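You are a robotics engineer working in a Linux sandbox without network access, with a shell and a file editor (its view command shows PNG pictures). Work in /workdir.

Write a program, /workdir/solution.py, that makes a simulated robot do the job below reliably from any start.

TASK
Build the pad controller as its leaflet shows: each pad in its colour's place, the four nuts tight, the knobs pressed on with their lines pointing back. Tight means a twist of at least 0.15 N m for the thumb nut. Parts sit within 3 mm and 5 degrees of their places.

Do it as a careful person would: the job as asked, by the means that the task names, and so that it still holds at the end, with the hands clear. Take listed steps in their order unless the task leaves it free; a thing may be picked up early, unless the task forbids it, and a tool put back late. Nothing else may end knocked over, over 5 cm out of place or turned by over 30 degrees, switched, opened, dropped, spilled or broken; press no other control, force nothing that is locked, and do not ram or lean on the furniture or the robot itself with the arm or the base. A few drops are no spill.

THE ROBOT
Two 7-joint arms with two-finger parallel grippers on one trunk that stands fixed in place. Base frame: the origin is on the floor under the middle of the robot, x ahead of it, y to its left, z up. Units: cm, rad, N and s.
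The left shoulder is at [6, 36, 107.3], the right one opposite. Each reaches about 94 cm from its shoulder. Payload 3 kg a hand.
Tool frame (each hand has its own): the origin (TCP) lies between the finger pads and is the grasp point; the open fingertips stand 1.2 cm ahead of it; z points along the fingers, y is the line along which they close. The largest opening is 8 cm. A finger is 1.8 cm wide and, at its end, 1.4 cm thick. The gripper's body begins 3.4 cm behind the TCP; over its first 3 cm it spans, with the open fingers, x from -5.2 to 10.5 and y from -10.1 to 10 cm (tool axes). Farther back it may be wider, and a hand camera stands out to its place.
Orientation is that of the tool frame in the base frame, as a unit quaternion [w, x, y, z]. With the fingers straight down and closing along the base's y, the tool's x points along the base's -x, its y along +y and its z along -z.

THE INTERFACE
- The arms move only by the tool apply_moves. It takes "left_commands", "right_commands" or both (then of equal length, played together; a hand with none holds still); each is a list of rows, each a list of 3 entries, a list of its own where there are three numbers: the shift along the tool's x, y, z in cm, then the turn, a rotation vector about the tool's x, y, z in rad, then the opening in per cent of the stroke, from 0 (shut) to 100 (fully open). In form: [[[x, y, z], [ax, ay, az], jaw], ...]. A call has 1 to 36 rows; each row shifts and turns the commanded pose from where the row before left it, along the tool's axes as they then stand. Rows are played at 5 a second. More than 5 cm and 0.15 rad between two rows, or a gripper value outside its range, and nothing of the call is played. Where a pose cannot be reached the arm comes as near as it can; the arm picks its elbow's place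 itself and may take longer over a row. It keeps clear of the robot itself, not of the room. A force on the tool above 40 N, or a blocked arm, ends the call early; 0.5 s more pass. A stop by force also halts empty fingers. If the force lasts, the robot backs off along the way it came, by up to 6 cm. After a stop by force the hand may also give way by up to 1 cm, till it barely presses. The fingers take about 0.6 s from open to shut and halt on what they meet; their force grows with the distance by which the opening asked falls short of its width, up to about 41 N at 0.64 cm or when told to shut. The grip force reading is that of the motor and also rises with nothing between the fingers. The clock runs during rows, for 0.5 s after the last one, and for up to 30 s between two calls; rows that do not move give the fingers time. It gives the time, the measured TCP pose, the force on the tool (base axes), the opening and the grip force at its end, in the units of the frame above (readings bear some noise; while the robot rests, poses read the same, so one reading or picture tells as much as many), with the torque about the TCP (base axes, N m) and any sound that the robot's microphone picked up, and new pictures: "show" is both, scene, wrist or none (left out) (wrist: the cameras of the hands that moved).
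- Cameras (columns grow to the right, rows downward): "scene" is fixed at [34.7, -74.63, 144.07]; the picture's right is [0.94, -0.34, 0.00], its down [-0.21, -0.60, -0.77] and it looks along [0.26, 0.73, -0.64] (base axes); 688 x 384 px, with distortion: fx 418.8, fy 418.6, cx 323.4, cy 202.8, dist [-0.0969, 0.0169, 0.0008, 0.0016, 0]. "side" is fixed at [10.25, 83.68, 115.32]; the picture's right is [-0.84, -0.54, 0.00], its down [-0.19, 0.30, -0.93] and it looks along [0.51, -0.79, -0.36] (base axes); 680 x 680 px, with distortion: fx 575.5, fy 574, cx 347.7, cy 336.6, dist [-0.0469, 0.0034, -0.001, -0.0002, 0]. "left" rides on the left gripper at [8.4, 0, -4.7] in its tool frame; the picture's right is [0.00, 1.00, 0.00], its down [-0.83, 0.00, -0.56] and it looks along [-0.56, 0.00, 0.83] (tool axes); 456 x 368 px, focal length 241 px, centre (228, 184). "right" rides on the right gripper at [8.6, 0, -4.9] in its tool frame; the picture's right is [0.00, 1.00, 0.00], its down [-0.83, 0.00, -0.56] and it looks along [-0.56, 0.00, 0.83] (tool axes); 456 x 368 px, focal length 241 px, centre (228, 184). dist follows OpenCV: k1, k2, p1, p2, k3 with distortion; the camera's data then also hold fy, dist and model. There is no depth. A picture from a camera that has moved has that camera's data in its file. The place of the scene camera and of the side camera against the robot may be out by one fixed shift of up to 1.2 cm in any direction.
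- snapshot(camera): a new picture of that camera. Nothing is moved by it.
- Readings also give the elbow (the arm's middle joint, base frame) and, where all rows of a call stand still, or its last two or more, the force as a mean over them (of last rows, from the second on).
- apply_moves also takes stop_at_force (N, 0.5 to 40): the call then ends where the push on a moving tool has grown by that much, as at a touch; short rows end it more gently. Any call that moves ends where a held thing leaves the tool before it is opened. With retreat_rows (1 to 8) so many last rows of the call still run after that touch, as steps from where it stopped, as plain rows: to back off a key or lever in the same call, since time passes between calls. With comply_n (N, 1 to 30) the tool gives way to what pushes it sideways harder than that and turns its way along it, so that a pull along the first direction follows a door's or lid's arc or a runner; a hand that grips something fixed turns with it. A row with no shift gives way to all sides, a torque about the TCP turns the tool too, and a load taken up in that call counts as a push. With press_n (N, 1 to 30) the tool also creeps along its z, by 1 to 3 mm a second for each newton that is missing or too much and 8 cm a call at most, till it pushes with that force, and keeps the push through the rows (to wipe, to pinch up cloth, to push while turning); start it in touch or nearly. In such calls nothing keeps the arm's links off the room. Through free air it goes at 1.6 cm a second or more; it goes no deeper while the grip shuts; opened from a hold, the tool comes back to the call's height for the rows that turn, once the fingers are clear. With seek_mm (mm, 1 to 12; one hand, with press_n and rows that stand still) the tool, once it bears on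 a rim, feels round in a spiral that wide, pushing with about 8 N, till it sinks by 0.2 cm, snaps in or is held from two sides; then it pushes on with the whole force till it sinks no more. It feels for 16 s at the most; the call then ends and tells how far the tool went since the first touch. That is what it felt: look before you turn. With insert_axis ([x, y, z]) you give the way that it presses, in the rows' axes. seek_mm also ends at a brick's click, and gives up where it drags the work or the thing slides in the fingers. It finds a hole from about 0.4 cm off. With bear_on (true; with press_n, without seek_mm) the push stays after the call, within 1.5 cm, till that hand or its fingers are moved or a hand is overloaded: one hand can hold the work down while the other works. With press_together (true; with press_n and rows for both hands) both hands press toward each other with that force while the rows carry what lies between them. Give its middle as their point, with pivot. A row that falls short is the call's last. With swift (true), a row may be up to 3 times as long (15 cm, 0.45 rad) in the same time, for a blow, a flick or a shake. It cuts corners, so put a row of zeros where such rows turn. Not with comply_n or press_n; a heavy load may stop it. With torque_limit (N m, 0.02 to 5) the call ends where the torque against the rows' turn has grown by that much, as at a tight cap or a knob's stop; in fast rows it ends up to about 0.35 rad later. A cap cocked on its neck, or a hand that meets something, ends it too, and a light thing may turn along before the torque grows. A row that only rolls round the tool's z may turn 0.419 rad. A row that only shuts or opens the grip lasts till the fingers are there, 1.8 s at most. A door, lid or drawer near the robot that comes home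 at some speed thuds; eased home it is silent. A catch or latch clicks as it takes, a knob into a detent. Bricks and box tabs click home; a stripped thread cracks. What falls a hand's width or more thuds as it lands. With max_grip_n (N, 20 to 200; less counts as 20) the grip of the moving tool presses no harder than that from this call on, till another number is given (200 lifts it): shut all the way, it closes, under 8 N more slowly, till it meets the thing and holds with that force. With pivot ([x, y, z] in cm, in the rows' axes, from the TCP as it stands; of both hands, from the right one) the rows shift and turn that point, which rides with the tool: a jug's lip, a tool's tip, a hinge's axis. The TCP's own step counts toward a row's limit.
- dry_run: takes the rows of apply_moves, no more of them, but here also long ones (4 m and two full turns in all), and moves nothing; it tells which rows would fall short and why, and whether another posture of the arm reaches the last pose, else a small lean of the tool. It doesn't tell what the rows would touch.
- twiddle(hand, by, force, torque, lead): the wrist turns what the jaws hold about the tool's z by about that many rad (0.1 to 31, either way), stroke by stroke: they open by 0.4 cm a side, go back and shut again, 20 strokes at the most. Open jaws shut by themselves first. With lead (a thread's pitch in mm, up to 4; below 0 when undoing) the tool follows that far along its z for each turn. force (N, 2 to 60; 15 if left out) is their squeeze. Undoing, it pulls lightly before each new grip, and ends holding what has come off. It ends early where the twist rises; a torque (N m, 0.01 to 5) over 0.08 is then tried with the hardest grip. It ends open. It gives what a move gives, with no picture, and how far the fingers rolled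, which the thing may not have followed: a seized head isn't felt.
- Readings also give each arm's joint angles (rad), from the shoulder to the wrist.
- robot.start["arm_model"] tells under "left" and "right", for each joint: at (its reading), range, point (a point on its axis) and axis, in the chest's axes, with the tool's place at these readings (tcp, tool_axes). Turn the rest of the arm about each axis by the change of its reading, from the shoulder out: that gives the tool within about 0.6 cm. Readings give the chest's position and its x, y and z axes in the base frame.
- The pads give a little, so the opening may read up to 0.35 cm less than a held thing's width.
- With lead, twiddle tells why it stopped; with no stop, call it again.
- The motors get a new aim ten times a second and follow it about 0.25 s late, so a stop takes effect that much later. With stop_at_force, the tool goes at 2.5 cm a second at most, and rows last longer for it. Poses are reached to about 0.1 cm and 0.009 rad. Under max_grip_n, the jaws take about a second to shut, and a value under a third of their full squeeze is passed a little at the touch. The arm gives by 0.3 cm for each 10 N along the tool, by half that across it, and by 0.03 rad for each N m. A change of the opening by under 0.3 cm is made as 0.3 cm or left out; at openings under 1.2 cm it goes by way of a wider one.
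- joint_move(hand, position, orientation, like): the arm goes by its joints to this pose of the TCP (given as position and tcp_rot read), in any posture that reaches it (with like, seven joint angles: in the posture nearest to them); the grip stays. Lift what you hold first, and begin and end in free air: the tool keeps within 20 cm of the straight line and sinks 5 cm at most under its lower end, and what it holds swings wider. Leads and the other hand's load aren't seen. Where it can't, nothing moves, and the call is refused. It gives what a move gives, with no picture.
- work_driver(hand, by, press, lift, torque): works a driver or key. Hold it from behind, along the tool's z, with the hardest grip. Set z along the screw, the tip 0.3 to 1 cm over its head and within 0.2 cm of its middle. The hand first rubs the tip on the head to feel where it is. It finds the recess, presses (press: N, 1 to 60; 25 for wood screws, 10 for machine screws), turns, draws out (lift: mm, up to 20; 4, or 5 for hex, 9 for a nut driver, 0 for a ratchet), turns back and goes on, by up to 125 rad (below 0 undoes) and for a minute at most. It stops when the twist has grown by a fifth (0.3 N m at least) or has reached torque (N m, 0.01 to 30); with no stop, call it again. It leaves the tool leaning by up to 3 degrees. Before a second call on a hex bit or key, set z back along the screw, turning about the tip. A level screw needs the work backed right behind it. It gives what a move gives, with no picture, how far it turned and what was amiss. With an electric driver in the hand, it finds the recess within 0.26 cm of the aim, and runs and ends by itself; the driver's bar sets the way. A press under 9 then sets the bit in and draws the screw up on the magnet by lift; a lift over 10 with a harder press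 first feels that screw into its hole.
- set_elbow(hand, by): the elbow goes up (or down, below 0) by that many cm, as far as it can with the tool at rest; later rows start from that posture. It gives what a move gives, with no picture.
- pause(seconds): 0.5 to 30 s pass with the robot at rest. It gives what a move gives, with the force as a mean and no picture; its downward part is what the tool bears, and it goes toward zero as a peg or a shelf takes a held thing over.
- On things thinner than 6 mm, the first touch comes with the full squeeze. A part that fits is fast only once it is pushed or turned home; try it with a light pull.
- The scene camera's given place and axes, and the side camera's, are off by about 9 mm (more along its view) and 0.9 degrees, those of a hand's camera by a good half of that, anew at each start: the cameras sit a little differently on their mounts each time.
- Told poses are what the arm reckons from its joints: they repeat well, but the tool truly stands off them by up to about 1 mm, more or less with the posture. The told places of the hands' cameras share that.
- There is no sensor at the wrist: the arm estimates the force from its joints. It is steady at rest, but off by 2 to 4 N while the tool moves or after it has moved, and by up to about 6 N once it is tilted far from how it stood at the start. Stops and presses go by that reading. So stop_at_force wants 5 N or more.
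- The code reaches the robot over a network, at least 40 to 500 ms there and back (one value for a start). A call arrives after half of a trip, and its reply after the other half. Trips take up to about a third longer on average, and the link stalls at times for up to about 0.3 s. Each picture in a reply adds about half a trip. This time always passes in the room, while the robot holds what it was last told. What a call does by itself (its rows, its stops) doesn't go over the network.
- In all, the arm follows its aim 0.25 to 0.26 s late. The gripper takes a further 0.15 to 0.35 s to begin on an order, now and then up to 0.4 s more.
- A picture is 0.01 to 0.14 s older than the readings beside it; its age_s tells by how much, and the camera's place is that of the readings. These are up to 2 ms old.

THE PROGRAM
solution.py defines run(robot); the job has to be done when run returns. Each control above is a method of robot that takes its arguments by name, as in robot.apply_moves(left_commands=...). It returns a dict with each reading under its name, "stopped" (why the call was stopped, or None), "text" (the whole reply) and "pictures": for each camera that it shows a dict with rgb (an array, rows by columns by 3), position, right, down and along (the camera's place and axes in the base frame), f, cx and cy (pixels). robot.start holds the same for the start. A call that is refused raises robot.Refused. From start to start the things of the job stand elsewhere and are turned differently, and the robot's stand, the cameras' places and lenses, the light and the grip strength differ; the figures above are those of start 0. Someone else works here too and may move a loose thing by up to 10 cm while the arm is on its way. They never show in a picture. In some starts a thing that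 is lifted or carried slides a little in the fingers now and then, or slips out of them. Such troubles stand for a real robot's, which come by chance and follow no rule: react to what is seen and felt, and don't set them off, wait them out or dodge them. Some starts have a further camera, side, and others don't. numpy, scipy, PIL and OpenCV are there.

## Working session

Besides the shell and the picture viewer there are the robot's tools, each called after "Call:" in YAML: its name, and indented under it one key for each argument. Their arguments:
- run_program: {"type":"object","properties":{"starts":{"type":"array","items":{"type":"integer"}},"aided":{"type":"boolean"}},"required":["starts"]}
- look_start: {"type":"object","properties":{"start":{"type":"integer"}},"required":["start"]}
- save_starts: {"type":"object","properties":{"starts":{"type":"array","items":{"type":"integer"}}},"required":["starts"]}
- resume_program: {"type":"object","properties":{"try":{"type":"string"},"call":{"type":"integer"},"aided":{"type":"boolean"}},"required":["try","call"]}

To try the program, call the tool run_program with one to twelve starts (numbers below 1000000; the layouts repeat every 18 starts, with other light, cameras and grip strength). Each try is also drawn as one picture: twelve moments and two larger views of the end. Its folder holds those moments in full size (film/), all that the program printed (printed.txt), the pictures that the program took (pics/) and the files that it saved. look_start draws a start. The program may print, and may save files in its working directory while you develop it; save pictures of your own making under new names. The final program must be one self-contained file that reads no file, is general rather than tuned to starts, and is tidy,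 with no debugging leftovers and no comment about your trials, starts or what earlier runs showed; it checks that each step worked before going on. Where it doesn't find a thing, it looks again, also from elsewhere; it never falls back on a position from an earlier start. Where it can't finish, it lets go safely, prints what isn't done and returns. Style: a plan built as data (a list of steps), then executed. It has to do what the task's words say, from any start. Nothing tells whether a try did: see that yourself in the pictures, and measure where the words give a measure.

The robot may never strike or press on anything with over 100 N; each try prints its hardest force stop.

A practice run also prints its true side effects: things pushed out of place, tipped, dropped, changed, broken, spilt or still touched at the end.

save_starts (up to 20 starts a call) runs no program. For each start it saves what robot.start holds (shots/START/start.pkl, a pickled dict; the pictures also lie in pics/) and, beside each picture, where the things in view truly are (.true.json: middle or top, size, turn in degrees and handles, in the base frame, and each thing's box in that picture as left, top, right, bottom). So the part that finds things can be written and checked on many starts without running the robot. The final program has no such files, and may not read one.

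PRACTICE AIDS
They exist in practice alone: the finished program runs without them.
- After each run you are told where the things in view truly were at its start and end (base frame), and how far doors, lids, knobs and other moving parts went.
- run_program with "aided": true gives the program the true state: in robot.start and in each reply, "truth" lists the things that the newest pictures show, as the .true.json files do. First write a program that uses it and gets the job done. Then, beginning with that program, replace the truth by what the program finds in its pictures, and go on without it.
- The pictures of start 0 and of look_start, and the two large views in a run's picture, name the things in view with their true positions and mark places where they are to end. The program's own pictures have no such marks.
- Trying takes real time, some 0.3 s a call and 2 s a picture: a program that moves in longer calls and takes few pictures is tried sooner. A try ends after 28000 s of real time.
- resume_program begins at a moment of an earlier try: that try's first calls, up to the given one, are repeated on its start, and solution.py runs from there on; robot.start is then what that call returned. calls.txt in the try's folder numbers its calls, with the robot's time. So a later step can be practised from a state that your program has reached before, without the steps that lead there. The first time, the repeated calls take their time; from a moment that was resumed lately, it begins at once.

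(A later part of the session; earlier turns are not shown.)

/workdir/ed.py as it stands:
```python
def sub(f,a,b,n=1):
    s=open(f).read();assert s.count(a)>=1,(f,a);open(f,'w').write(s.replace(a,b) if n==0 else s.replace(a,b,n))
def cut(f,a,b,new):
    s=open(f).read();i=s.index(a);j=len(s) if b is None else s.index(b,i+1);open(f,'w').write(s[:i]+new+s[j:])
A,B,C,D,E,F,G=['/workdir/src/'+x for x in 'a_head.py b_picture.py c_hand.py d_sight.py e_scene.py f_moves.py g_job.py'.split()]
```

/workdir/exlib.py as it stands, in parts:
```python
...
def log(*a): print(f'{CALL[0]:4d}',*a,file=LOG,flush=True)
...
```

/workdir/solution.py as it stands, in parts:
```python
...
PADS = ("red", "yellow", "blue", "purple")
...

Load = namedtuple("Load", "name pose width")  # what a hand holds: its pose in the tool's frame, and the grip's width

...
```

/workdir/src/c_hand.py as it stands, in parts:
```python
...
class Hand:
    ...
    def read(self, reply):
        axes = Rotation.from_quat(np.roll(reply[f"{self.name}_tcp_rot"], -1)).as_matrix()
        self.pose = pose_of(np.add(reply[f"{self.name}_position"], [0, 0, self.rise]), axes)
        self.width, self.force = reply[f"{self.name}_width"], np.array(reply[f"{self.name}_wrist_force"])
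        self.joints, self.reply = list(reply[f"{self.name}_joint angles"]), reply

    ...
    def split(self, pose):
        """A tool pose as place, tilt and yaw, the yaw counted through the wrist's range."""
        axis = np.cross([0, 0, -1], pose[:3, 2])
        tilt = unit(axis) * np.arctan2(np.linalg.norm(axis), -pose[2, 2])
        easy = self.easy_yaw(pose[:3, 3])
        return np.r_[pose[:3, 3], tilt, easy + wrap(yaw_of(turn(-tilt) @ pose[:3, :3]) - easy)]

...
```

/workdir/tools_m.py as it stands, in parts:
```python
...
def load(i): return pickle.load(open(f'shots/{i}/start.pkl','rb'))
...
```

Call:
run_program:
  starts: [78,80,82,85,87,88]
  aided: true

```text
start 78: the program ran to its end; ended at 1632 s after 776 calls; force stops 0; side effects: none; picture: runs/037_start78/film.png
truly, at the start (base frame, cm): pad circuit board middle [76.1, 25.9, 77.3], turned -2.0 degrees; face plate middle [74.6, -21.0, 76.1], turned -176.0 degrees; yellow drum pad middle [64.2, -3.6, 74.7], turned -86.0 degrees; purple drum pad middle [58.8, 34.9, 74.7], turned -85.0 degrees; purple drum pad middle [62.3, -35.6, 74.7], turned -102.0 degrees; blue drum pad middle [59.0, 8.7, 74.7], turned -1.0 degrees; red drum pad middle [55.6, 22.3, 74.7], turned -180.0 degrees; yellow drum pad middle [53.3, 8.3, 74.7], turned -63.0 degrees; red drum pad middle [54.0, -19.0, 74.7], turned 72.0 degrees; blue drum pad middle [67.0, 6.2, 74.7], turned 10.0 degrees; thumb nut middle [55.9, -0.6, 74.7], turned -3.0 degrees; thumb nut middle [57.0, -12.4, 74.7], turned -78.0 degrees; thumb nut middle [70.6, -34.8, 74.7], turned 46.0 degrees; thumb nut middle [82.6, -34.7, 74.7], turned 71.0 degrees; black knob middle [55.0, 28.0, 74.9], turned 63.0 degrees; black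 knob middle [64.5, 38.5, 74.9], turned -132.0 degrees
truly, at the end (base frame, cm): pad circuit board middle [69.7, 3.0, 76.9], turned -89.0 degrees; face plate middle [74.7, -20.6, 76.1], turned -175.0 degrees; yellow drum pad middle [58.5, -22.8, 74.7], turned -75.0 degrees; purple drum pad middle [57.6, 28.7, 74.7], turned -46.0 degrees; purple drum pad middle [76.7, -33.2, 74.7], turned -105.0 degrees; blue drum pad middle [54.7, 0.2, 74.7], turned 0.0 degrees; red drum pad middle [55.7, 22.3, 74.7], turned -30.0 degrees; yellow drum pad middle [53.3, 8.3, 74.7], turned -63.0 degrees; red drum pad middle [54.0, -19.0, 74.7], turned 72.0 degrees; blue drum pad middle [57.9, 15.6, 74.7], turned -80.0 degrees; thumb nut middle [62.2, 21.2, 74.7], turned -160.0 degrees; thumb nut middle [60.7, -12.2, 74.7], turned -80.0 degrees; thumb nut middle [70.6, -34.8, 74.7], turned 46.0 degrees; thumb nut middle [82.6, -34.7, 74.7], turned 71.0 degrees; black knob middle [57.8, -6.1, 74.9], turned 62.0 degrees; black knob middle [63.4, 28.0, 74.9], turned 93.0 degrees
bring the base within reach: the blue isn't as it was seen
lay the board on the base: the board has slipped out of the fingers
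drop 0: the fingers didn't close on the knob
take 1: the fingers didn't close on the nut
drop 2: the blue has slipped out of the fingers
drop 3: the fingers didn't close on the knob
drop 3: the fingers didn't close on the knob
The controller is built.
calls 776 pics 179 sim 1632.2 real 1127 cpu 59

start 80: the program ran to its end; ended at 1562 s after 700 calls; force stops 0; side effects: none; picture: runs/037_start80/film.png
truly, at the start (base frame, cm): pad circuit board middle [68.3, 17.0, 77.3], turned 0.0 degrees; face plate middle [67.2, -29.5, 76.1], turned -180.0 degrees; yellow drum pad middle [60.7, -14.5, 74.7], turned -69.0 degrees; purple drum pad middle [55.5, 2.2, 74.7], turned 4.0 degrees; purple drum pad middle [50.0, -19.3, 74.7], turned -80.0 degrees; blue drum pad middle [61.3, -0.3, 74.7], turned -68.0 degrees; red drum pad middle [60.5, -7.0, 74.7], turned 78.0 degrees; yellow drum pad middle [54.3, -6.7, 74.7], turned -91.0 degrees; red drum pad middle [48.6, -33.6, 74.7], turned -130.0 degrees; blue drum pad middle [52.0, 20.7, 74.7], turned -43.0 degrees; thumb nut middle [60.8, -51.8, 74.7], turned -133.0 degrees; thumb nut middle [52.1, -40.2, 74.7], turned -90.0 degrees; thumb nut middle [61.9, -43.4, 74.7], turned 138.0 degrees; thumb nut middle [77.9, -41.0, 74.7], turned -96.0 degrees; black knob middle [53.1, 28.2, 74.9], turned -65.0 degrees; black knob middle [80.9, 27.4, 74.9], turned 52.0 degrees
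truly, at the end (base frame, cm): pad circuit board middle [68.8, -7.0, 76.9], turned -92.0 degrees; face plate middle [67.2, -29.5, 76.1], turned -180.0 degrees; yellow drum pad middle [54.2, -13.0, 74.7], turned -62.0 degrees; purple drum pad middle [56.7, 6.8, 74.7], turned 46.0 degrees; purple drum pad middle [50.0, -19.3, 74.7], turned -80.0 degrees; blue drum pad middle [50.8, -1.6, 74.7], turned -31.0 degrees; red drum pad middle [54.1, 13.7, 74.7], turned 36.0 degrees; yellow drum pad middle [54.3, -6.7, 74.7], turned -91.0 degrees; red drum pad middle [52.7, -40.9, 74.7], turned -135.0 degrees; blue drum pad middle [52.7, 22.0, 74.7], turned -14.0 degrees; thumb nut middle [57.4, -47.1, 74.7], turned -135.0 degrees; thumb nut middle [60.1, -8.3, 74.7], turned 91.0 degrees; thumb nut middle [67.8, 12.0, 74.7], turned -30.0 degrees; thumb nut middle [77.9, -41.0, 74.7], turned -96.0 degrees; black knob middle [49.6, -25.7, 75.0], turned 132.0 degrees; black knob middle [75.8, 26.0, 74.9], turned 105.0 degrees
take 4: the fingers didn't close on the red
The controller is built.
calls 700 pics 163 sim 1561.9 real 1034 cpu 49

start 82: the program ran to its end; ended at 1168 s after 549 calls; force stops 0; side effects: none; picture: runs/037_start82/film.png
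truly, at the start (base frame, cm): pad circuit board middle [64.5, 27.1, 77.3], turned -2.0 degrees; face plate middle [66.6, -24.1, 76.1], turned 174.0 degrees; yellow drum pad middle [53.4, 7.6, 74.7], turned 119.0 degrees; purple drum pad middle [47.7, 17.5, 74.7], turned 151.0 degrees; purple drum pad middle [47.2, -10.4, 74.7], turned -94.0 degrees; blue drum pad middle [54.9, 1.8, 74.7], turned -94.0 degrees; red drum pad middle [45.7, -3.2, 74.7], turned 92.0 degrees; yellow drum pad middle [44.8, -19.0, 74.7], turned -122.0 degrees; red drum pad middle [56.1, -45.7, 74.7], turned -28.0 degrees; blue drum pad middle [46.6, 32.5, 74.7], turned -144.0 degrees; thumb nut middle [49.7, -47.5, 74.7], turned 13.0 degrees; thumb nut middle [46.4, -33.8, 74.7], turned 121.0 degrees; thumb nut middle [84.6, -26.4, 74.7], turned -3.0 degrees; thumb nut middle [77.1, -45.8, 74.7], turned -66.0 degrees; black knob middle [47.3, 41.5, 74.9], turned -148.0 degrees; black knob middle [65.8, 41.6, 74.9], turned -83.0 degrees
truly, at the end (base frame, cm): pad circuit board middle [65.5, 3.0, 76.9], turned -90.0 degrees; face plate middle [66.6, -24.1, 76.1], turned 174.0 degrees; yellow drum pad middle [53.4, 7.6, 74.7], turned 119.0 degrees; purple drum pad middle [47.7, 17.5, 74.7], turned 151.0 degrees; purple drum pad middle [48.5, -1.5, 74.7], turned -76.0 degrees; blue drum pad middle [53.5, -6.2, 74.7], turned -106.0 degrees; red drum pad middle [50.3, 23.7, 74.7], turned 59.0 degrees; yellow drum pad middle [44.8, -19.0, 74.7], turned -122.0 degrees; red drum pad middle [56.1, -45.7, 74.7], turned -28.0 degrees; blue drum pad middle [46.6, 32.5, 74.7], turned -144.0 degrees; thumb nut middle [49.7, -47.5, 74.7], turned 13.0 degrees; thumb nut middle [63.4, 33.1, 74.9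], turned 151.0 degrees; thumb nut middle [84.6, -26.4, 74.7], turned -3.0 degrees; thumb nut middle [47.8, 10.8, 74.7], turned 168.0 degrees; black knob middle [52.1, 2.6, 75.0], turned -90.0 degrees; black knob middle [56.0, 10.0, 74.9], turned 131.0 degrees
bring the base within reach: the blue isn't as it was seen
The controller is built.
calls 549 pics 135 sim 1167.6 real 809 cpu 42

start 85: the program ran to its end; ended at 1682 s after 733 calls; force stops 1, the hardest at 40 N; side effects: none; picture: runs/037_start85/film.png
truly, at the start (base frame, cm): pad circuit board middle [58.1, 22.1, 77.3], turned -3.0 degrees; face plate middle [55.9, -27.9, 76.1], turned -179.0 degrees; yellow drum pad middle [41.4, 4.6, 74.7], turned 59.0 degrees; purple drum pad middle [39.8, 18.6, 74.7], turned 60.0 degrees; purple drum pad middle [38.2, -13.6, 74.7], turned 176.0 degrees; blue drum pad middle [51.1, 4.0, 74.7], turned -106.0 degrees; red drum pad middle [44.4, -10.7, 74.7], turned -112.0 degrees; yellow drum pad middle [51.2, -12.0, 74.7], turned -45.0 degrees; red drum pad middle [38.6, -20.4, 74.7], turned 54.0 degrees; blue drum pad middle [52.2, -3.2, 74.7], turned -69.0 degrees; thumb nut middle [56.1, -42.9, 74.7], turned 24.0 degrees; thumb nut middle [45.6, -49.1, 74.7], turned 104.0 degrees; thumb nut middle [58.2, -50.0, 74.7], turned -99.0 degrees; thumb nut middle [80.9, -19.5, 74.7], turned 167.0 degrees; black knob middle [41.6, 25.1, 74.9], turned 81.0 degrees; black knob middle [52.6, 35.9, 74.9], turned -128.0 degrees
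truly, at the end (base frame, cm): pad circuit board middle [58.6, -1.9, 76.9], turned -90.0 degrees; face plate middle [55.9, -27.9, 76.1], turned -179.0 degrees; yellow drum pad middle [41.4, 4.6, 74.7], turned 59.0 degrees; purple drum pad middle [39.8, 18.6, 74.7], turned 60.0 degrees; purple drum pad middle [43.2, -10.4, 74.7], turned -89.0 degrees; blue drum pad middle [42.0, 11.8, 74.7], turned -105.0 degrees; red drum pad middle [59.0, 27.6, 74.7], turned -135.0 degrees; yellow drum pad middle [44.8, -16.8, 74.7], turned -43.0 degrees; red drum pad middle [38.6, -20.4, 74.7], turned 54.0 degrees; blue drum pad middle [48.5, 15.8, 74.7], turned 176.0 degrees; thumb nut middle [56.1, -42.9, 74.7], turned 24.0 degrees; thumb nut middle [45.6, -49.1, 74.7], turned 104.0 degrees; thumb nut middle [58.2, -50.0, 74.7], turned -99.0 degrees; thumb nut middle [42.5, 26.0, 74.7], turned -73.0 degrees; black knob middle [46.7, -5.8, 74.9], turned 150.0 degrees; black knob middle [73.2, -27.6, 75.0], turned -74.0 degrees
drop 0: the fingers didn't close on the knob
drop 4: the fingers didn't close on the red
The controller is built.
calls 733 pics 164 sim 1682.0 real 1152 cpu 54

start 87: the program ran to its end; ended at 1876 s after 792 calls; force stops 1, the hardest at 40 N; side effects: none; picture: runs/037_start87/film.png
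truly, at the start (base frame, cm): pad circuit board middle [73.3, 12.5, 77.3], turned -2.0 degrees; face plate middle [74.6, -35.2, 76.1], turned -177.0 degrees; yellow drum pad middle [60.0, -47.9, 74.7], turned 98.0 degrees; purple drum pad middle [56.3, 13.3, 74.7], turned -55.0 degrees; purple drum pad middle [61.7, -16.9, 74.7], turned -87.0 degrees; blue drum pad middle [64.2, -2.5, 74.7], turned 157.0 degrees; red drum pad middle [64.3, -10.3, 74.7], turned -112.0 degrees; yellow drum pad middle [53.8, 1.3, 74.7], turned -57.0 degrees; red drum pad middle [55.8, -12.5, 74.7], turned -5.0 degrees; blue drum pad middle [58.0, -26.3, 74.7], turned -50.0 degrees; thumb nut middle [58.9, -42.5, 74.7], turned 161.0 degrees; thumb nut middle [68.5, -46.2, 74.7], turned 64.0 degrees; thumb nut middle [73.7, -49.5, 74.7], turned 53.0 degrees; thumb nut middle [86.4, -49.2, 74.7], turned 158.0 degrees; black knob middle [55.2, 23.8, 74.9], turned -52.0 degrees; black knob middle [68.2, 25.6, 74.9], turned -128.0 degrees
truly, at the end (base frame, cm): pad circuit board middle [65.1, -12.2, 76.9], turned -89.0 degrees; face plate middle [74.6, -35.2, 76.1], turned -177.0 degrees; yellow drum pad middle [60.0, -47.9, 74.7], turned 98.0 degrees; purple drum pad middle [58.0, 12.2, 74.7], turned 0.0 degrees; purple drum pad middle [79.1, -47.0, 74.7], turned -89.0 degrees; blue drum pad middle [54.0, -0.4, 74.7], turned 150.0 degrees; red drum pad middle [60.0, 24.5, 74.7], turned -136.0 degrees; yellow drum pad middle [55.0, 18.9, 74.7], turned -15.0 degrees; red drum pad middle [66.1, -51.5, 74.7], turned -44.0 degrees; blue drum pad middle [71.5, -54.7, 74.7], turned -74.0 degrees; thumb nut middle [73.5, 7.1, 74.7], turned 17.0 degrees; thumb nut middle [68.5, -46.2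, 74.7], turned 64.0 degrees; thumb nut middle [75.8, -51.5, 74.7], turned 39.0 degrees; thumb nut middle [73.5, -46.9, 74.7], turned 154.0 degrees; black knob middle [55.0, 7.0, 74.9], turned -150.0 degrees; black knob middle [70.9, 19.4, 74.9], turned 86.0 degrees
drop 0: the right hand didn't get where it was sent
drop 0: the fingers didn't close on the knob
drop 1: the right hand didn't get where it was sent
take 1: the nut has slipped out of the fingers
drop 6: the knob has slipped out of the fingers
drop 6: the fingers didn't close on the knob
The controller is built.
calls 792 pics 177 sim 1876.0 real 1243 cpu 57

start 88: the program ran to its end; ended at 1705 s after 715 calls; force stops 0; side effects: none; picture: runs/037_start88/film.png
truly, at the start (base frame, cm): pad circuit board middle [63.0, 28.0, 77.3], turned 0.0 degrees; face plate middle [64.9, -24.9, 76.1], turned -178.0 degrees; yellow drum pad middle [53.3, -3.2, 74.7], turned -18.0 degrees; purple drum pad middle [44.9, 13.9, 74.7], turned -133.0 degrees; purple drum pad middle [45.7, -13.5, 74.7], turned 9.0 degrees; blue drum pad middle [55.7, 4.2, 74.7], turned 23.0 degrees; red drum pad middle [44.4, -3.1, 74.7], turned -23.0 degrees; yellow drum pad middle [45.5, 24.5, 74.7], turned -129.0 degrees; red drum pad middle [52.3, -11.9, 74.7], turned 62.0 degrees; blue drum pad middle [55.1, 13.5, 74.7], turned -22.0 degrees; thumb nut middle [45.5, -28.9, 74.7], turned 0.0 degrees; thumb nut middle [48.8, -20.2, 74.7], turned 23.0 degrees; thumb nut middle [60.7, -38.6, 74.7], turned 16.0 degrees; thumb nut middle [70.9, -42.1, 74.7], turned 141.0 degrees; black knob middle [48.3, 39.4, 74.9], turned 41.0 degrees; black knob middle [60.6, 40.2, 74.9], turned -143.0 degrees
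truly, at the end (base frame, cm): pad circuit board middle [65.5, 3.1, 76.9], turned -90.0 degrees; face plate middle [64.9, -24.9, 76.1], turned -178.0 degrees; yellow drum pad middle [53.3, -3.2, 74.7], turned -18.0 degrees; purple drum pad middle [47.5, 8.8, 74.7], turned -134.0 degrees; purple drum pad middle [45.7, -13.5, 74.7], turned 9.0 degrees; blue drum pad middle [49.5, 2.5, 74.7], turned 29.0 degrees; red drum pad middle [53.0, 12.7, 74.7], turned -30.0 degrees; yellow drum pad middle [45.5, 24.5, 74.7], turned -129.0 degrees; red drum pad middle [52.3, -11.9, 74.7], turned 62.0 degrees; blue drum pad middle [50.0, 19.0, 74.7], turned 73.0 degrees; thumb nut middle [45.5, -28.9, 74.7], turned 0.0 degrees; thumb nut middle [49.2, 31.7, 74.7], turned 37.0 degrees; thumb nut middle [47.3, -6.7, 74.7], turned -51.0 degrees; thumb nut middle [62.0, -37.2, 74.7], turned 149.0 degrees; black knob middle [59.5, 31.8, 75.0], turned -130.0 degrees; black knob middle [60.7, 22.0, 74.9], turned -150.0 degrees
take 1: the nut has slipped out of the fingers
drop 3: the fingers didn't close on the knob
drop 3: the fingers didn't close on the knob
drop 3: the fingers didn't close on the knob
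drop 6: the knob has slipped out of the fingers
The controller is built.
calls 715 pics 165 sim 1704.6 real 1136 cpu 52
```

```bash
cd /workdir; python - <<'EOF'
import glob,re
for d in sorted(glob.glob('runs/037_*')):
    L=open(d+'/log.txt').read().split('\n')
    for i,l in enumerate(L):
        if '> draw_out' in l:
            print(d[5:],l[:110])
            j=i+1
            while '!!' not in L[j]: j+=1
            mv=[x for x in L[i:j] if ' mv ' in x and (' draw_out' in x or ' lower' in x)]
            for x in mv[-2:]: print('      ',x[:112])
            nx=next((x for x in L[j:] if 'anyway' in x or 'part examine' in x),'')
            print('   ->',nx[:150])
EOF
grep -H STOP runs/037_*/log.txt | grep -v "as much as was asked" | cut -c1-200
```

```text
037_start78  261 > draw_out right knob[61.549 -6.923 74.000 y0.821 t0.000 0.000]?1
        269     mv r lower [60.99 -7.52 76.95] e [ 0.04 -0.02  0.2 ] [ 0.001 -0.001  0.002] F [-1.9 -0.4  7.1] w 0.0 g 
        270     mv r draw_out [58.6  -9.91 76.94] e [0.13 0.07 0.19] [ 0.003 -0.003  0.002] F [0.8 1.9 4.4] w 0.0 g 33.
   ->  284   anyway knob [59.155 -9.342 73.939 y0.813 t-0.019 0.032] tilt 0.04 share 0.96 218 true [59.1 -9.3 74.9] 45.0 tilt 0 [74.0, 75.8]
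037_start78  357 > draw_out right nut[63.400 -13.416 74.000 y0.049 t0.000 0.000]?1
        365     mv r lower [ 62.66 -13.1   76.66] e [ 0.06 -0.04  0.22] [0.002 0.001 0.001] F [-0.8  0.3  5.5] w 0.0 g 
        366     mv r draw_out [ 59.48 -11.73  76.65] e [ 0.12 -0.01  0.21] [ 0.002 -0.003  0.002] F [0.3 1.1 8.4] w 0.0
   ->  380   part examine nut [55.876 -0.597 74.000 y-0.086 t0.000 0.000] d [0.002 0.018 0.   ] -0.062 share 0.65 26 true [55.9 -0.6 74.7] -3.0 tilt 0 [74.0
037_start78  486 > draw_out left knob[66.999 17.105 75.038 y-0.821 t-0.681 0.732]?1
        495     mv l lower [66.26 18.16 77.19] e [ 0.04 -0.02  0.38] [ 0.001 -0.001  0.003] F [-2.   2.5  7. ] w 0.0 g 
        496     mv l draw_out [64.86 21.44 76.78] e [-0.02  0.03 -0.03] [ 0.001 -0.001  0.003] F [-0.4  1.8 -0.4] w 0.0
   ->  509   anyway knob [67.422 17.182 75.019 y-0.764 t-0.707 0.707] tilt 1.55 share 0.66 125 true [66.8 17.8 75. ] 43.0 tilt 87 [73.5, 76.4]
037_start78  516 > draw_out left knob[67.339 17.061 75.019 y-0.871 t-0.620 0.784]?1
        524     mv l lower [66.49 18.07 77.18] e [0.01 0.02 0.18] [ 0.    -0.002  0.003] F [0.  2.8 2.8] w 0.0 g 33.4 q
        525     mv l draw_out [64.11 20.6  77.18] e [0.11 0.07 0.18] [ 0.    -0.005  0.003] F [-2.2  1.8  3.6] w 0.0 g 
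   ->  538   anyway knob [65.134 19.314 75.910 y-0.817 t-0.012 -0.017] tilt 3.12 share 0.76 126 true [65.1 19.3 74.9] 98.0 tilt 180 [74.0, 75.8]
037_start80  483 > draw_out left red[56.487 14.745 74.000 y0.630 t0.000 0.000]?1
        491     mv l lower [56.47 14.72 76.72] e [ 0.01 -0.    0.29] [-0.     0.002 -0.001] F [-2.5 -0.4  9.1] w 0.0 g 
        492     mv l draw_out [53.45 13.44 76.71] e [0.22 0.06 0.28] [ 0.001 -0.002 -0.001] F [7. 0. 6.] w 0.0 g 5.2 q 
   ->  505   part examine red [48.758 -33.430 74.000 y0.873 t0.000 0.000] d [0. 0. 0.] -0.000 share 1.00 59 true [ 48.6 -33.6  74.7] -130.0 tilt 0 [74.0, 75
037_start85  214 > draw_out right knob[45.690 -13.748 74.923 y1.046 t0.573 0.818]?1
        222     mv r lower [ 47.06 -12.98  77.15] e [0.05 0.08 0.24] [ 0.004 -0.     0.002] F [-1.1  1.3  6. ] w 0.0 g 
        223     mv r draw_out [ 50.55 -13.1   76.95] e [ 0.04 -0.04  0.04] [0.002 0.    0.002] F [-2.4  3.1  0.3] w 0.0
   ->  236   anyway knob [47.317 -15.506 74.842 y-1.860 t0.272 0.961] tilt 1.52 share 0.65 117 true [ 47.6 -14.6  75. ] -107.0 tilt 88 [73.9, 76.0]
037_start85  522 > draw_out left red[61.696 19.598 74.360 y0.921 t-0.003 -0.182]?1
        530     mv l lower [61.77 19.46 77.34] e [0.08 0.02 0.19] [0.001 0.    0.001] F [-2.  -1.8  5.7] w 0.0 g 5.5 q 
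        531     mv l draw_out [60.38 16.24 77.16] e [0.03 0.03 0.01] [ 0.001  0.    -0.001] F [0.2 0.1 0.9] w 0.0 g 5.9
   ->  544   anyway red [61.737 19.437 74.344 y0.896 t0.006 -0.187] tilt 0.19 share 0.92 253 true [61.7 19.3 75.1] -130.0 tilt 9 [74.0, 76.2]
037_start87  256 > draw_out right knob[56.954 -1.036 74.993 y2.285 t-0.642 0.766]?1
        264     mv r lower [56.05 -0.47 77.23] e [0.06 0.07 0.22] [-0.002 -0.001 -0.001] F [-1.9 -0.2  5.6] w 0.0 g 20.
        265     mv r draw_out [52.79 -1.81 76.96] e [ 0.03  0.07 -0.05] [-0.002  0.001 -0.001] F [1.6 0.8 0.7] w 0.0 g 
   ->  278   anyway knob [55.724 -2.536 74.936 y-1.015 t-0.489 0.871] tilt 1.53 share 0.82 158 true [55.3 -1.7 75. ] 26.0 tilt 87 [73.5, 76.4]
037_start87  680 > draw_out left knob[59.320 4.576 75.026 y-1.968 t-0.340 -0.939]?1
        689     mv l lower [59.1   3.67 77.21] e [ 0.14 -0.06  0.42] [-0.003 -0.004  0.   ] F [ 0.7 -2.4  8.8] w 0.0 g 
        690     mv l draw_out [59.05  7.21 76.81] e [ 0.09 -0.02  0.02] [-0.001  0.     0.   ] F [ 1.7 -2.7  2.7] w 0.0
   ->  703   anyway knob [59.207 4.511 74.021 y-2.682 t0.007 0.054] tilt 0.05 share 0.91 208 true [59.2  4.5 74.9] -150.0 tilt 0 [74.0, 75.8]
037_start88  369 > draw_out left knob[73.193 30.961 74.984 y-1.582 t0.020 1.000]?1
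        377     mv l lower [73.25 31.87 77.19] e [0.06 0.01 0.25] [-0.001 -0.     0.001] F [0.4 0.5 5.6] w 0.0 g 25.6 q
        378     mv l draw_out [76.41 33.18 77.19] e [-0.02 -0.02  0.25] [-0.001 -0.     0.001] F [-2.  -0.2  3.2] w 0.0
   ->  392   anyway knob [76.466 31.168 75.047 y-1.567 t-0.034 0.999] tilt 1.60 share 0.59 114 true [63.5 22.7 74.9] -152.0 tilt 0 [74.0, 75.8]
037_start88  399 > draw_out left knob[76.464 31.180 75.047 y-1.530 t-0.071 0.997]?1
        408     mv l lower [76.43 32.08 77.18] e [ 0.02 -0.02  0.39] [ 0.001  0.002 -0.   ] F [-1.2 -2.7 10.1] w 0.0 g 
        409     mv l draw_out [79.91 32.09 77.17] e [-0.   -0.01  0.38] [ 0.001  0.002 -0.   ] F [-1.3 -0.7  9.3] w 0.0
   ->  423   anyway knob [79.986 31.167 75.037 y-1.558 t-0.035 0.999] tilt 1.59 share 0.59 113 true [63.5 22.7 74.9] -152.0 tilt 0 [74.0, 75.8]
037_start88  430 > draw_out left knob[79.966 31.175 75.037 y1.762 t-0.076 0.997]?1
        438     mv l lower [79.91 32.14 77.2 ] e [0.04 0.02 0.16] [-0.    -0.001  0.001] F [ 1.7 -2.   4. ] w 0.0 g 26.
        439     mv l draw_out [83.08 33.43 77.2 ] e [-0.03 -0.03  0.16] [-0.001  0.    -0.002] F [-1.1 -2.7  4.1] w 0.0
   ->  453   anyway knob [83.165 31.455 75.056 y-1.558 t0.003 1.000] tilt 1.56 share 0.68 139 true [63.5 22.7 74.9] -152.0 tilt 0 [74.0, 75.8]
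runs/037_start78/log.txt: 154   STOP apply_moves stopped in row 15 (left hand): the held thing left the tool; the commanded pose is now the measured one None
runs/037_start78/log.txt: 404   STOP apply_moves stopped in row 16 (right hand): the held thing left the tool; the commanded pose is now the measured one None
runs/037_start85/log.txt: 519   STOP apply_moves stopped in row 1 (left hand): the force on the tool passed its limit at 40 N (the readings are from after the stop); the commanded pose is now the meas
runs/037_start87/log.txt: 238   STOP apply_moves stopped in row 2 (right hand): the force on the tool passed its limit at 40 N (the readings are from after the stop); the commanded pose is now the mea
runs/037_start87/log.txt: 364   STOP apply_moves stopped in row 22 (right hand): the held thing left the tool; the commanded pose is now the measured one None
runs/037_start87/log.txt: 662   STOP apply_moves stopped in row 21 (left hand): the held thing left the tool; the commanded pose is now the measured one None
runs/037_start88/log.txt: 257   STOP apply_moves stopped in row 13 (right hand): the held thing left the tool; the commanded pose is now the measured one None
runs/037_start88/log.txt: 618   STOP apply_moves stopped in row 4 (left hand): the held thing left the tool; the commanded pose is now the measured one None
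```

```bash
cd /workdir; grep -E "^ *5(1[2-9]|2[0-1]) " runs/037_start85/log.txt | cut -c1-150; echo; grep -E "^ *2(3[2-9]|40) " runs/037_start87/log.txt | cut -c1-150; grep "didn't get" -B3 runs/037_start87/log.txt | tail -4 | cut -c1-200;  grep "didn't get" -B3 runs/036_start78/log.txt | tail -4 | cut -c1-200
```

```text
 512   pic left look<examine [61.540 21.000 84.768 y-1.470 t0.001 -0.002]
 513     mv l travel [60.73 18.29 84.69] e [-0.01  0.01 -0.05] [0.005 0.003 0.002] F [-3.1  0.1  2.4] w 7.98 g 0.0 q 0.1 0.4 0.2 2.1 -0.2 0.6 1.4
 514   pic left look<examine [60.730 18.290 84.708 y0.928 t-0.000 0.005]
 514   anyway red [61.679 19.576 74.360 y0.902 t-0.006 -0.182] tilt 0.18 share 0.94 259 true [61.6 19.5 75.1] -129.0 tilt 9 [74.0, 76.2]
 514 > pick left red[61.679 19.576 74.360 y0.902 t-0.006 -0.182]?1
 515     mv l travel [61.67 19.45 79.23] e [-0.    0.01 -0.02] [-0.004 -0.002  0.002] F [ 0.5 -0.1  2.8] w 4.56 g 0.0 q 0.1 0.6 0.2 2.1 -0.2 0.5 1.3
 516   pic left pick<g [61.670 19.450 79.258 y0.903 t0.003 -0.003]
 516   part pick red [61.696 19.598 74.360 y0.921 t-0.003 -0.182] d [0.016 0.021 0.   ] 0.019 share 0.93 64 true [61.6 19.5 75.1] -129.0 tilt 9 [74.0,
 517     mv l pick [61.67 19.49 77.88] e [-0.02  0.03 -0.07] [-0.004 -0.002  0.001] F [-0.8 -0.1  4. ] w 4.56 g 0.0 q 0.1 0.6 0.2 2.1 -0.2 0.5 1.3
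 518     mv l pick [61.67 19.48 75.87] e [-0.02  0.02  0.12] [-0.002 -0.001  0.001] F [-1.5  2.2  4.9] w 4.56 g 0.1 q 0.1 0.6 0.2 2.1 -0.2 0.4 1.4
 519   STOP apply_moves stopped in row 1 (left hand): the force on the tool passed its limit at 40 N (the readings are from after the stop); the comma
 519     mv l set_jaw [61.62 19.48 75.86] e [-0.07  0.02  0.11] [0.003 0.004 0.001] F [ 1.3 -1.2  2.6] w 4.26 g 0.1 q 0.1 0.6 0.1 2.1 -0.2 0.5 1.4
 520     mv l set_jaw [61.64 19.5  75.87] e [0.02 0.02 0.01] [-0.001 -0.003 -0.   ] F [ 1.3 -1.2  2.2] w 4.56 g 0.0 q 0.1 0.6 0.2 2.1 -0.2 0.5 1.4
 521     mv l release [61.63 19.52 76.66] e [0.01 0.04 0.  ] [-0.001 -0.003 -0.   ] F [-1.1  1.5 -1.2] w 4.56 g 0.1 q 0.1 0.6 0.2 2.1 -0.2 0.5 1.4

 232     mv r travel [55.99 -1.83 84.95] e [-0.05  0.03  0.06] [-0.    -0.006  0.001] F [ 0.1  2.3 -0.2] w 8.0 g 0.0 q 0.2 0.5 0.4 2.0 -0.3 0.7 -0.6
 233   pic right look<examine [56.000 -1.830 84.956 y1.403 t0.007 -0.002]
 234     mv r travel [57.79  0.04 84.88] e [ 0.03  0.01 -0.01] [-0.    -0.     0.003] F [ 0.1 -0.3  0.1] w 8.0 g 0.1 q -0.1 0.7 0.8 1.9 -0.7 0.8 -2.4
 235   pic right look<examine [57.790 0.040 84.886 y-2.879 t0.002 -0.000]
 235   anyway knob [56.930 -1.036 74.940 y2.257 t-0.630 0.777] tilt 1.58 share 0.72 138 true [56.4 -0.3 75. ] 39.0 tilt 90 [73.6, 76.4]
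 235 > pick right knob[56.930 -1.036 74.940 y2.257 t-0.630 0.777]?1
 236     mv r travel [55.65  0.63 78.92] e [0.06 0.01 0.02] [-0.003  0.002  0.002] F [-0.1 -0.6  1.5] w 3.56 g 0.0 q 0.3 0.7 0.4 1.9 -0.8 0.8 -1.0
 237   pic right pick<g [55.650 0.620 78.926 y2.256 t0.186 -0.232]
 237   part pick knob [56.953 -1.035 74.940 y2.267 t-0.637 0.771] d [0.024 0.001 0.   ] 0.010 share 0.80 36 true [56.4 -0.3 75. ] 39.0 tilt 90 [73.6, 
 238   STOP apply_moves stopped in row 2 (right hand): the force on the tool passed its limit at 40 N (the readings are from after the stop); the comm
 238     mv r pick [55.79  0.41 77.89] e [-0.06  0.1   0.23] [-0.003  0.003  0.002] F [-0.7  0.4  2.9] w 3.56 g 0.1 q 0.3 0.7 0.4 1.9 -0.9 0.8 -1.0
 238 !! in recover the right hand didn't get where it was sent
 238 !! the right hand didn't get where it was sent
 238 == recover
 239     mv r unload [55.78  0.39 80.86] e [-0.01 -0.02 -0.03] [-0.001 -0.002  0.   ] F [ 0.1  0.  -0.4] w 3.56 g 0.0 q 0.3 0.7 0.4 1.9 -0.8 0.8 -1.0
 239 > retrieve right knob [56.25 -2.   74.9 ]
 240     mv r travel [53.49  1.42 93.09] e [ 0.02  0.01 -0.01] [ 0.001 -0.003 -0.002] F [0.  1.  2.7] w 8.0 g 0.1 q 0.4 0.4 0.4 1.9 -0.9 1.1 -0.9
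 336     mv r unwind [ 35.18 -53.   105.08] e [ 0.18 -0.    0.08] [-0.006  0.004  0.008] F [ 0.8  0.8 -0.1] w 1.92 g 28.3 q -2.6 1.1 2.2 2.7 -0.8 1.4 0.2
 339   TEXT right hand out of reach, approached as far as the arm can: row 8 (row 8: joint 5 at its end (1 is at the shoulder); short by 2.2 cm and 0.0 rad)
 339     mv r travel [ 55.02 -24.41  81.99] e [ 0.1  -0.    2.39] [-0.     0.007 -0.002] F [0.6 1.6 3.1] w 1.92 g 27.9 q -1.3 1.2 1.2 2.5 -2.9 0.8 -1.4
 339 !! the right hand didn't get where it was sent
 194 > bring_over left (-2.2, 0.0) 2.7 [0.    1.571 3.142 4.712]
 195   STOP apply_moves stopped in row 5 (left hand): the held thing left the tool; the commanded pose is now the measured one None
 195     mv l travel [60.03 31.57 81.83] e [-9.6  26.44  1.53] [-0.003 -0.     1.486] F [-1.   1.8 -0.2] w 2.42 g 0.0 q 0.5 0.5 -0.4 2.2 0.3 0.5 -0.2
 195 !! the left hand didn't get where it was sent
```

```bash
cd /workdir; cat nuts.py; python nuts.py 036 | cut -c1-200; grep -n 'f"\(the\|no\|a\) {\(self\.\|hand\.\)\?\(load\|part\|pad\)\?\.\?name}' src/*.py | cut -c1-170
```

```text
import re,glob,sys
for r in sorted(glob.glob(f'runs/{sys.argv[1]}*')):
    L=open(r+'/log.txt').read().split('\n');out=[];prev=None;n=0;g=0
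    for l in L:
        if 'mv' in l and ' stroke ' in l: n+=1
        m=re.search(r'set_jaw .* w 1\.\d+ g ([\d.]+)',l)
        if m: g=float(m[1])
        m=re.search(r'inspect nut ([-\d.]+) .* true \[(.*?)\] ([-\d.]+) tilt \d+ \[([\d.]+)',l)
        if m:
            rise,y,z=float(m[1]),float(m[3]),m[4]
            if rise>0.3: prev=(rise,y,z);n=0
            elif prev: out.append(f'{prev[0]:.2f}>{rise:5.2f} z{prev[2]}>{z} n{n} g{g:.0f} d{(prev[1]-y)%360:3.0f}')
    print(r[-7:],' | '.join(out))
start78 0.57> 0.09 z77.2>76.7 n12 g36 d 20 | 0.57> 0.09 z77.2>76.7 n12 g37 d 22 | 0.50>-0.03 z77.2>76.7 n11 g36 d 21 | 0.48> 0.01 z77.2>76.7 n11 g37 d 22
start79 0.55> 0.07 z77.2>76.7 n12 g31 d 15 | 0.51> 0.02 z77.2>76.7 n12 g31 d 15 | 0.51>-0.01 z77.2>76.7 n12 g31 d 17 | 0.48>-0.01 z77.2>76.7 n11 g31 d 16
start80 0.55> 0.09 z77.2>76.7 n12 g28 d 15 | 0.50>-0.01 z77.2>76.7 n11 g28 d 13 | 0.49>-0.01 z77.2>76.7 n11 g28 d 18
start81 0.54> 0.07 z77.2>76.7 n12 g42 d 25 | 0.49> 0.02 z77.2>76.7 n11 g42 d 23 | 0.53>-0.02 z77.2>76.7 n12 g42 d 26 | 0.49> 0.00 z77.2>76.7 n11 g42 d 25
start82 
start83 0.57> 0.07 z77.2>76.7 n12 g26 d 19 | 0.47>-0.03 z77.2>76.7 n11 g27 d 43 | 0.49>-0.00 z77.2>76.7 n11 g27 d 17 | 0.49>-0.01 z77.2>76.7 n11 g28 d 17
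start84 0.53> 0.03 z77.2>76.7 n12 g40 d 29 | 0.49>-0.01 z77.2>76.7 n11 g40 d 27 | 0.49> 0.00 z77.2>76.7 n11 g40 d 28 | 0.47>-0.03 z77.2>76.7 n11 g40 d 29
start85 0.43>-0.06 z77.2>76.7 n10 g25 d 14 | 0.44>-0.05 z77.2>76.7 n10 g25 d 12 | 0.44>-0.04 z77.2>76.7 n10 g26 d 15 | 0.43>-0.04 z77.2>76.7 n10 g25 d 15
start86 0.55> 0.09 z77.2>76.7 n12 g37 d 21 | 0.47>-0.00 z77.2>76.7 n11 g37 d 19 | 0.47> 0.00 z77.2>76.7 n11 g37 d 22 | 0.46>-0.01 z77.2>76.7 n11 g37 d 21
start87 0.46>-0.03 z77.2>76.7 n11 g28 d 15 | 0.48>-0.01 z77.2>76.7 n11 g28 d 14 | 0.46> 0.00 z77.2>76.7 n11 g28 d 15 | 0.47>-0.03 z77.2>76.7 n11 g27 d 11
start88 0.58> 0.09 z77.2>76.7 n12 g35 d 22 | 0.47>-0.02 z77.2>76.7 n11 g35 d 20 | 0.49> 0.00 z77.2>76.7 n11 g35 d 21 | 0.47> 0.02 z77.2>76.7 n11 g35 d 23
start89 0.56> 0.09 z77.2>76.7 n12 g35 d 22 | 0.50> 0.00 z77.2>76.7 n11 g35 d 19 | 0.50> 0.01 z77.2>76.7 n11 g34 d 21 | 0.43>-0.05 z77.2>76.7 n10 g35 d 19
src/c_hand.py:90:            raise Trouble(f"the {self.load.name} has slipped out of the fingers")
src/c_hand.py:98:            raise kind(f"the {self.name} hand didn't get where it was sent")
src/c_hand.py:162:                raise Trouble(f"the {self.name} arm is stuck")
src/c_hand.py:193:            raise Trouble(f"the {self.name} wrist didn't turn as far as it should")
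src/f_moves.py:147:        raise Trouble(f"no {name} is to be found")
src/f_moves.py:180:            raise Trouble(f"the {part.name} isn't as it was seen")
src/f_moves.py:204:            raise Trouble(f"the {part.name} doesn't come away")
src/f_moves.py:270:        raise Trouble(f"no {name} could be taken up as it is needed")
src/g_job.py:65:        raise Trouble(f"the {hand.name} camera couldn't be calibrated")
src/g_job.py:98:        raise Trouble(f"the {name} isn't to be found")
src/g_job.py:183:            raise Trouble(f"the {name} isn't to be found")
src/g_job.py:201:            raise Trouble(f"the {name} isn't as it was seen")
src/g_job.py:223:            raise Trouble(f"the {load.name} isn't in the fingers as it should be")
src/g_job.py:259:            raise Trouble(f"the {name} doesn't lie flat on the base")
src/g_job.py:304:            raise Trouble(f"the {name} isn't where it was")
src/g_job.py:329:        raise Trouble(f"the {hand.load.name} doesn't go into its place")
src/g_job.py:343:            raise Trouble(f"the {part.name} isn't in its place")
src/g_job.py:357:                raise Trouble(f"a {pad.name} pad doesn't sit in its pocket")
```

```bash
cd /workdir; grep -h "twiddle " runs/036_start85/log.txt runs/036_start87/log.txt | cut -c1-260 | head -8; grep -h "twiddle " runs/03[2-6]_*/log.txt | grep -vc "rose to the torque";  grep -h "twiddle " runs/03[2-6]_*/log.txt | wc -l; grep -l "torque" ex*.py
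```

```text
1255   STOP twiddle the twist at the wrist rose to the torque asked for None
1255   twiddle fingers rolled: 0.035; strokes: 2; stopped: the twist at the wrist rose to the torque asked for [63.8, 9.46, 78.41] -0.546 [-0.25, 0.01, 0.01]
1342   STOP twiddle the twist at the wrist rose to the torque asked for None
1342   twiddle fingers rolled: 3.037; strokes: 4; stopped: the twist at the wrist rose to the torque asked for [54.19, -12.99, 78.44] -0.515 [-0.19, -0.07, -0.01]
1446   STOP twiddle the twist at the wrist rose to the torque asked for None
1446   twiddle fingers rolled: 0.227; strokes: 2; stopped: the twist at the wrist rose to the torque asked for [64.12, -12.82, 78.39] -0.356 [-0.27, -0.1, -0.09]
1540   STOP twiddle the twist at the wrist rose to the torque asked for None
1540   twiddle fingers rolled: 1.117; strokes: 3; stopped: the twist at the wrist rose to the torque asked for [53.77, 9.11, 78.45] 0.728 [-0.24, -0.14, -0.05]
13
305
ex1.py
ex14.py
ex15.py
ex16.py
ex7.py
exlib.py
```

```bash
cd /workdir; cat > p10.py <<'EOF'
from ed import *
sub(C,'''Load = namedtuple(''','''def called(name):
    return f"{name} pad" if name in PADS else name


Load = namedtuple(''')
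sub(C,'the {self.load.name} has slipped','the {called(self.load.name)} has slipped')
sub(F,'no {name} ','no {called(name)} ',0)
sub(F,'the {part.name}','the {called(part.name)}',0)
sub(G,"the {hand.load.name} doesn't go","the {called(hand.load.name)} doesn't go")
EOF
python p10.py; cat src/[a-y]_*.py > solution.py; python -m py_compile solution.py; awk 'length>120{print FNR": "$0}' solution.py; wc solution.py; grep -n -i -E "truth|aided|open\(|pickle|debug|start [0-9]|trial|run [0-9]" solution.py; cp -r src tmp/src_038; cp solution.py tmp/final_038.py; md5sum solution.py
```

```text
 1813 10988 93921 solution.py
9208f3ad70073f1c0707172657454473  solution.py
```

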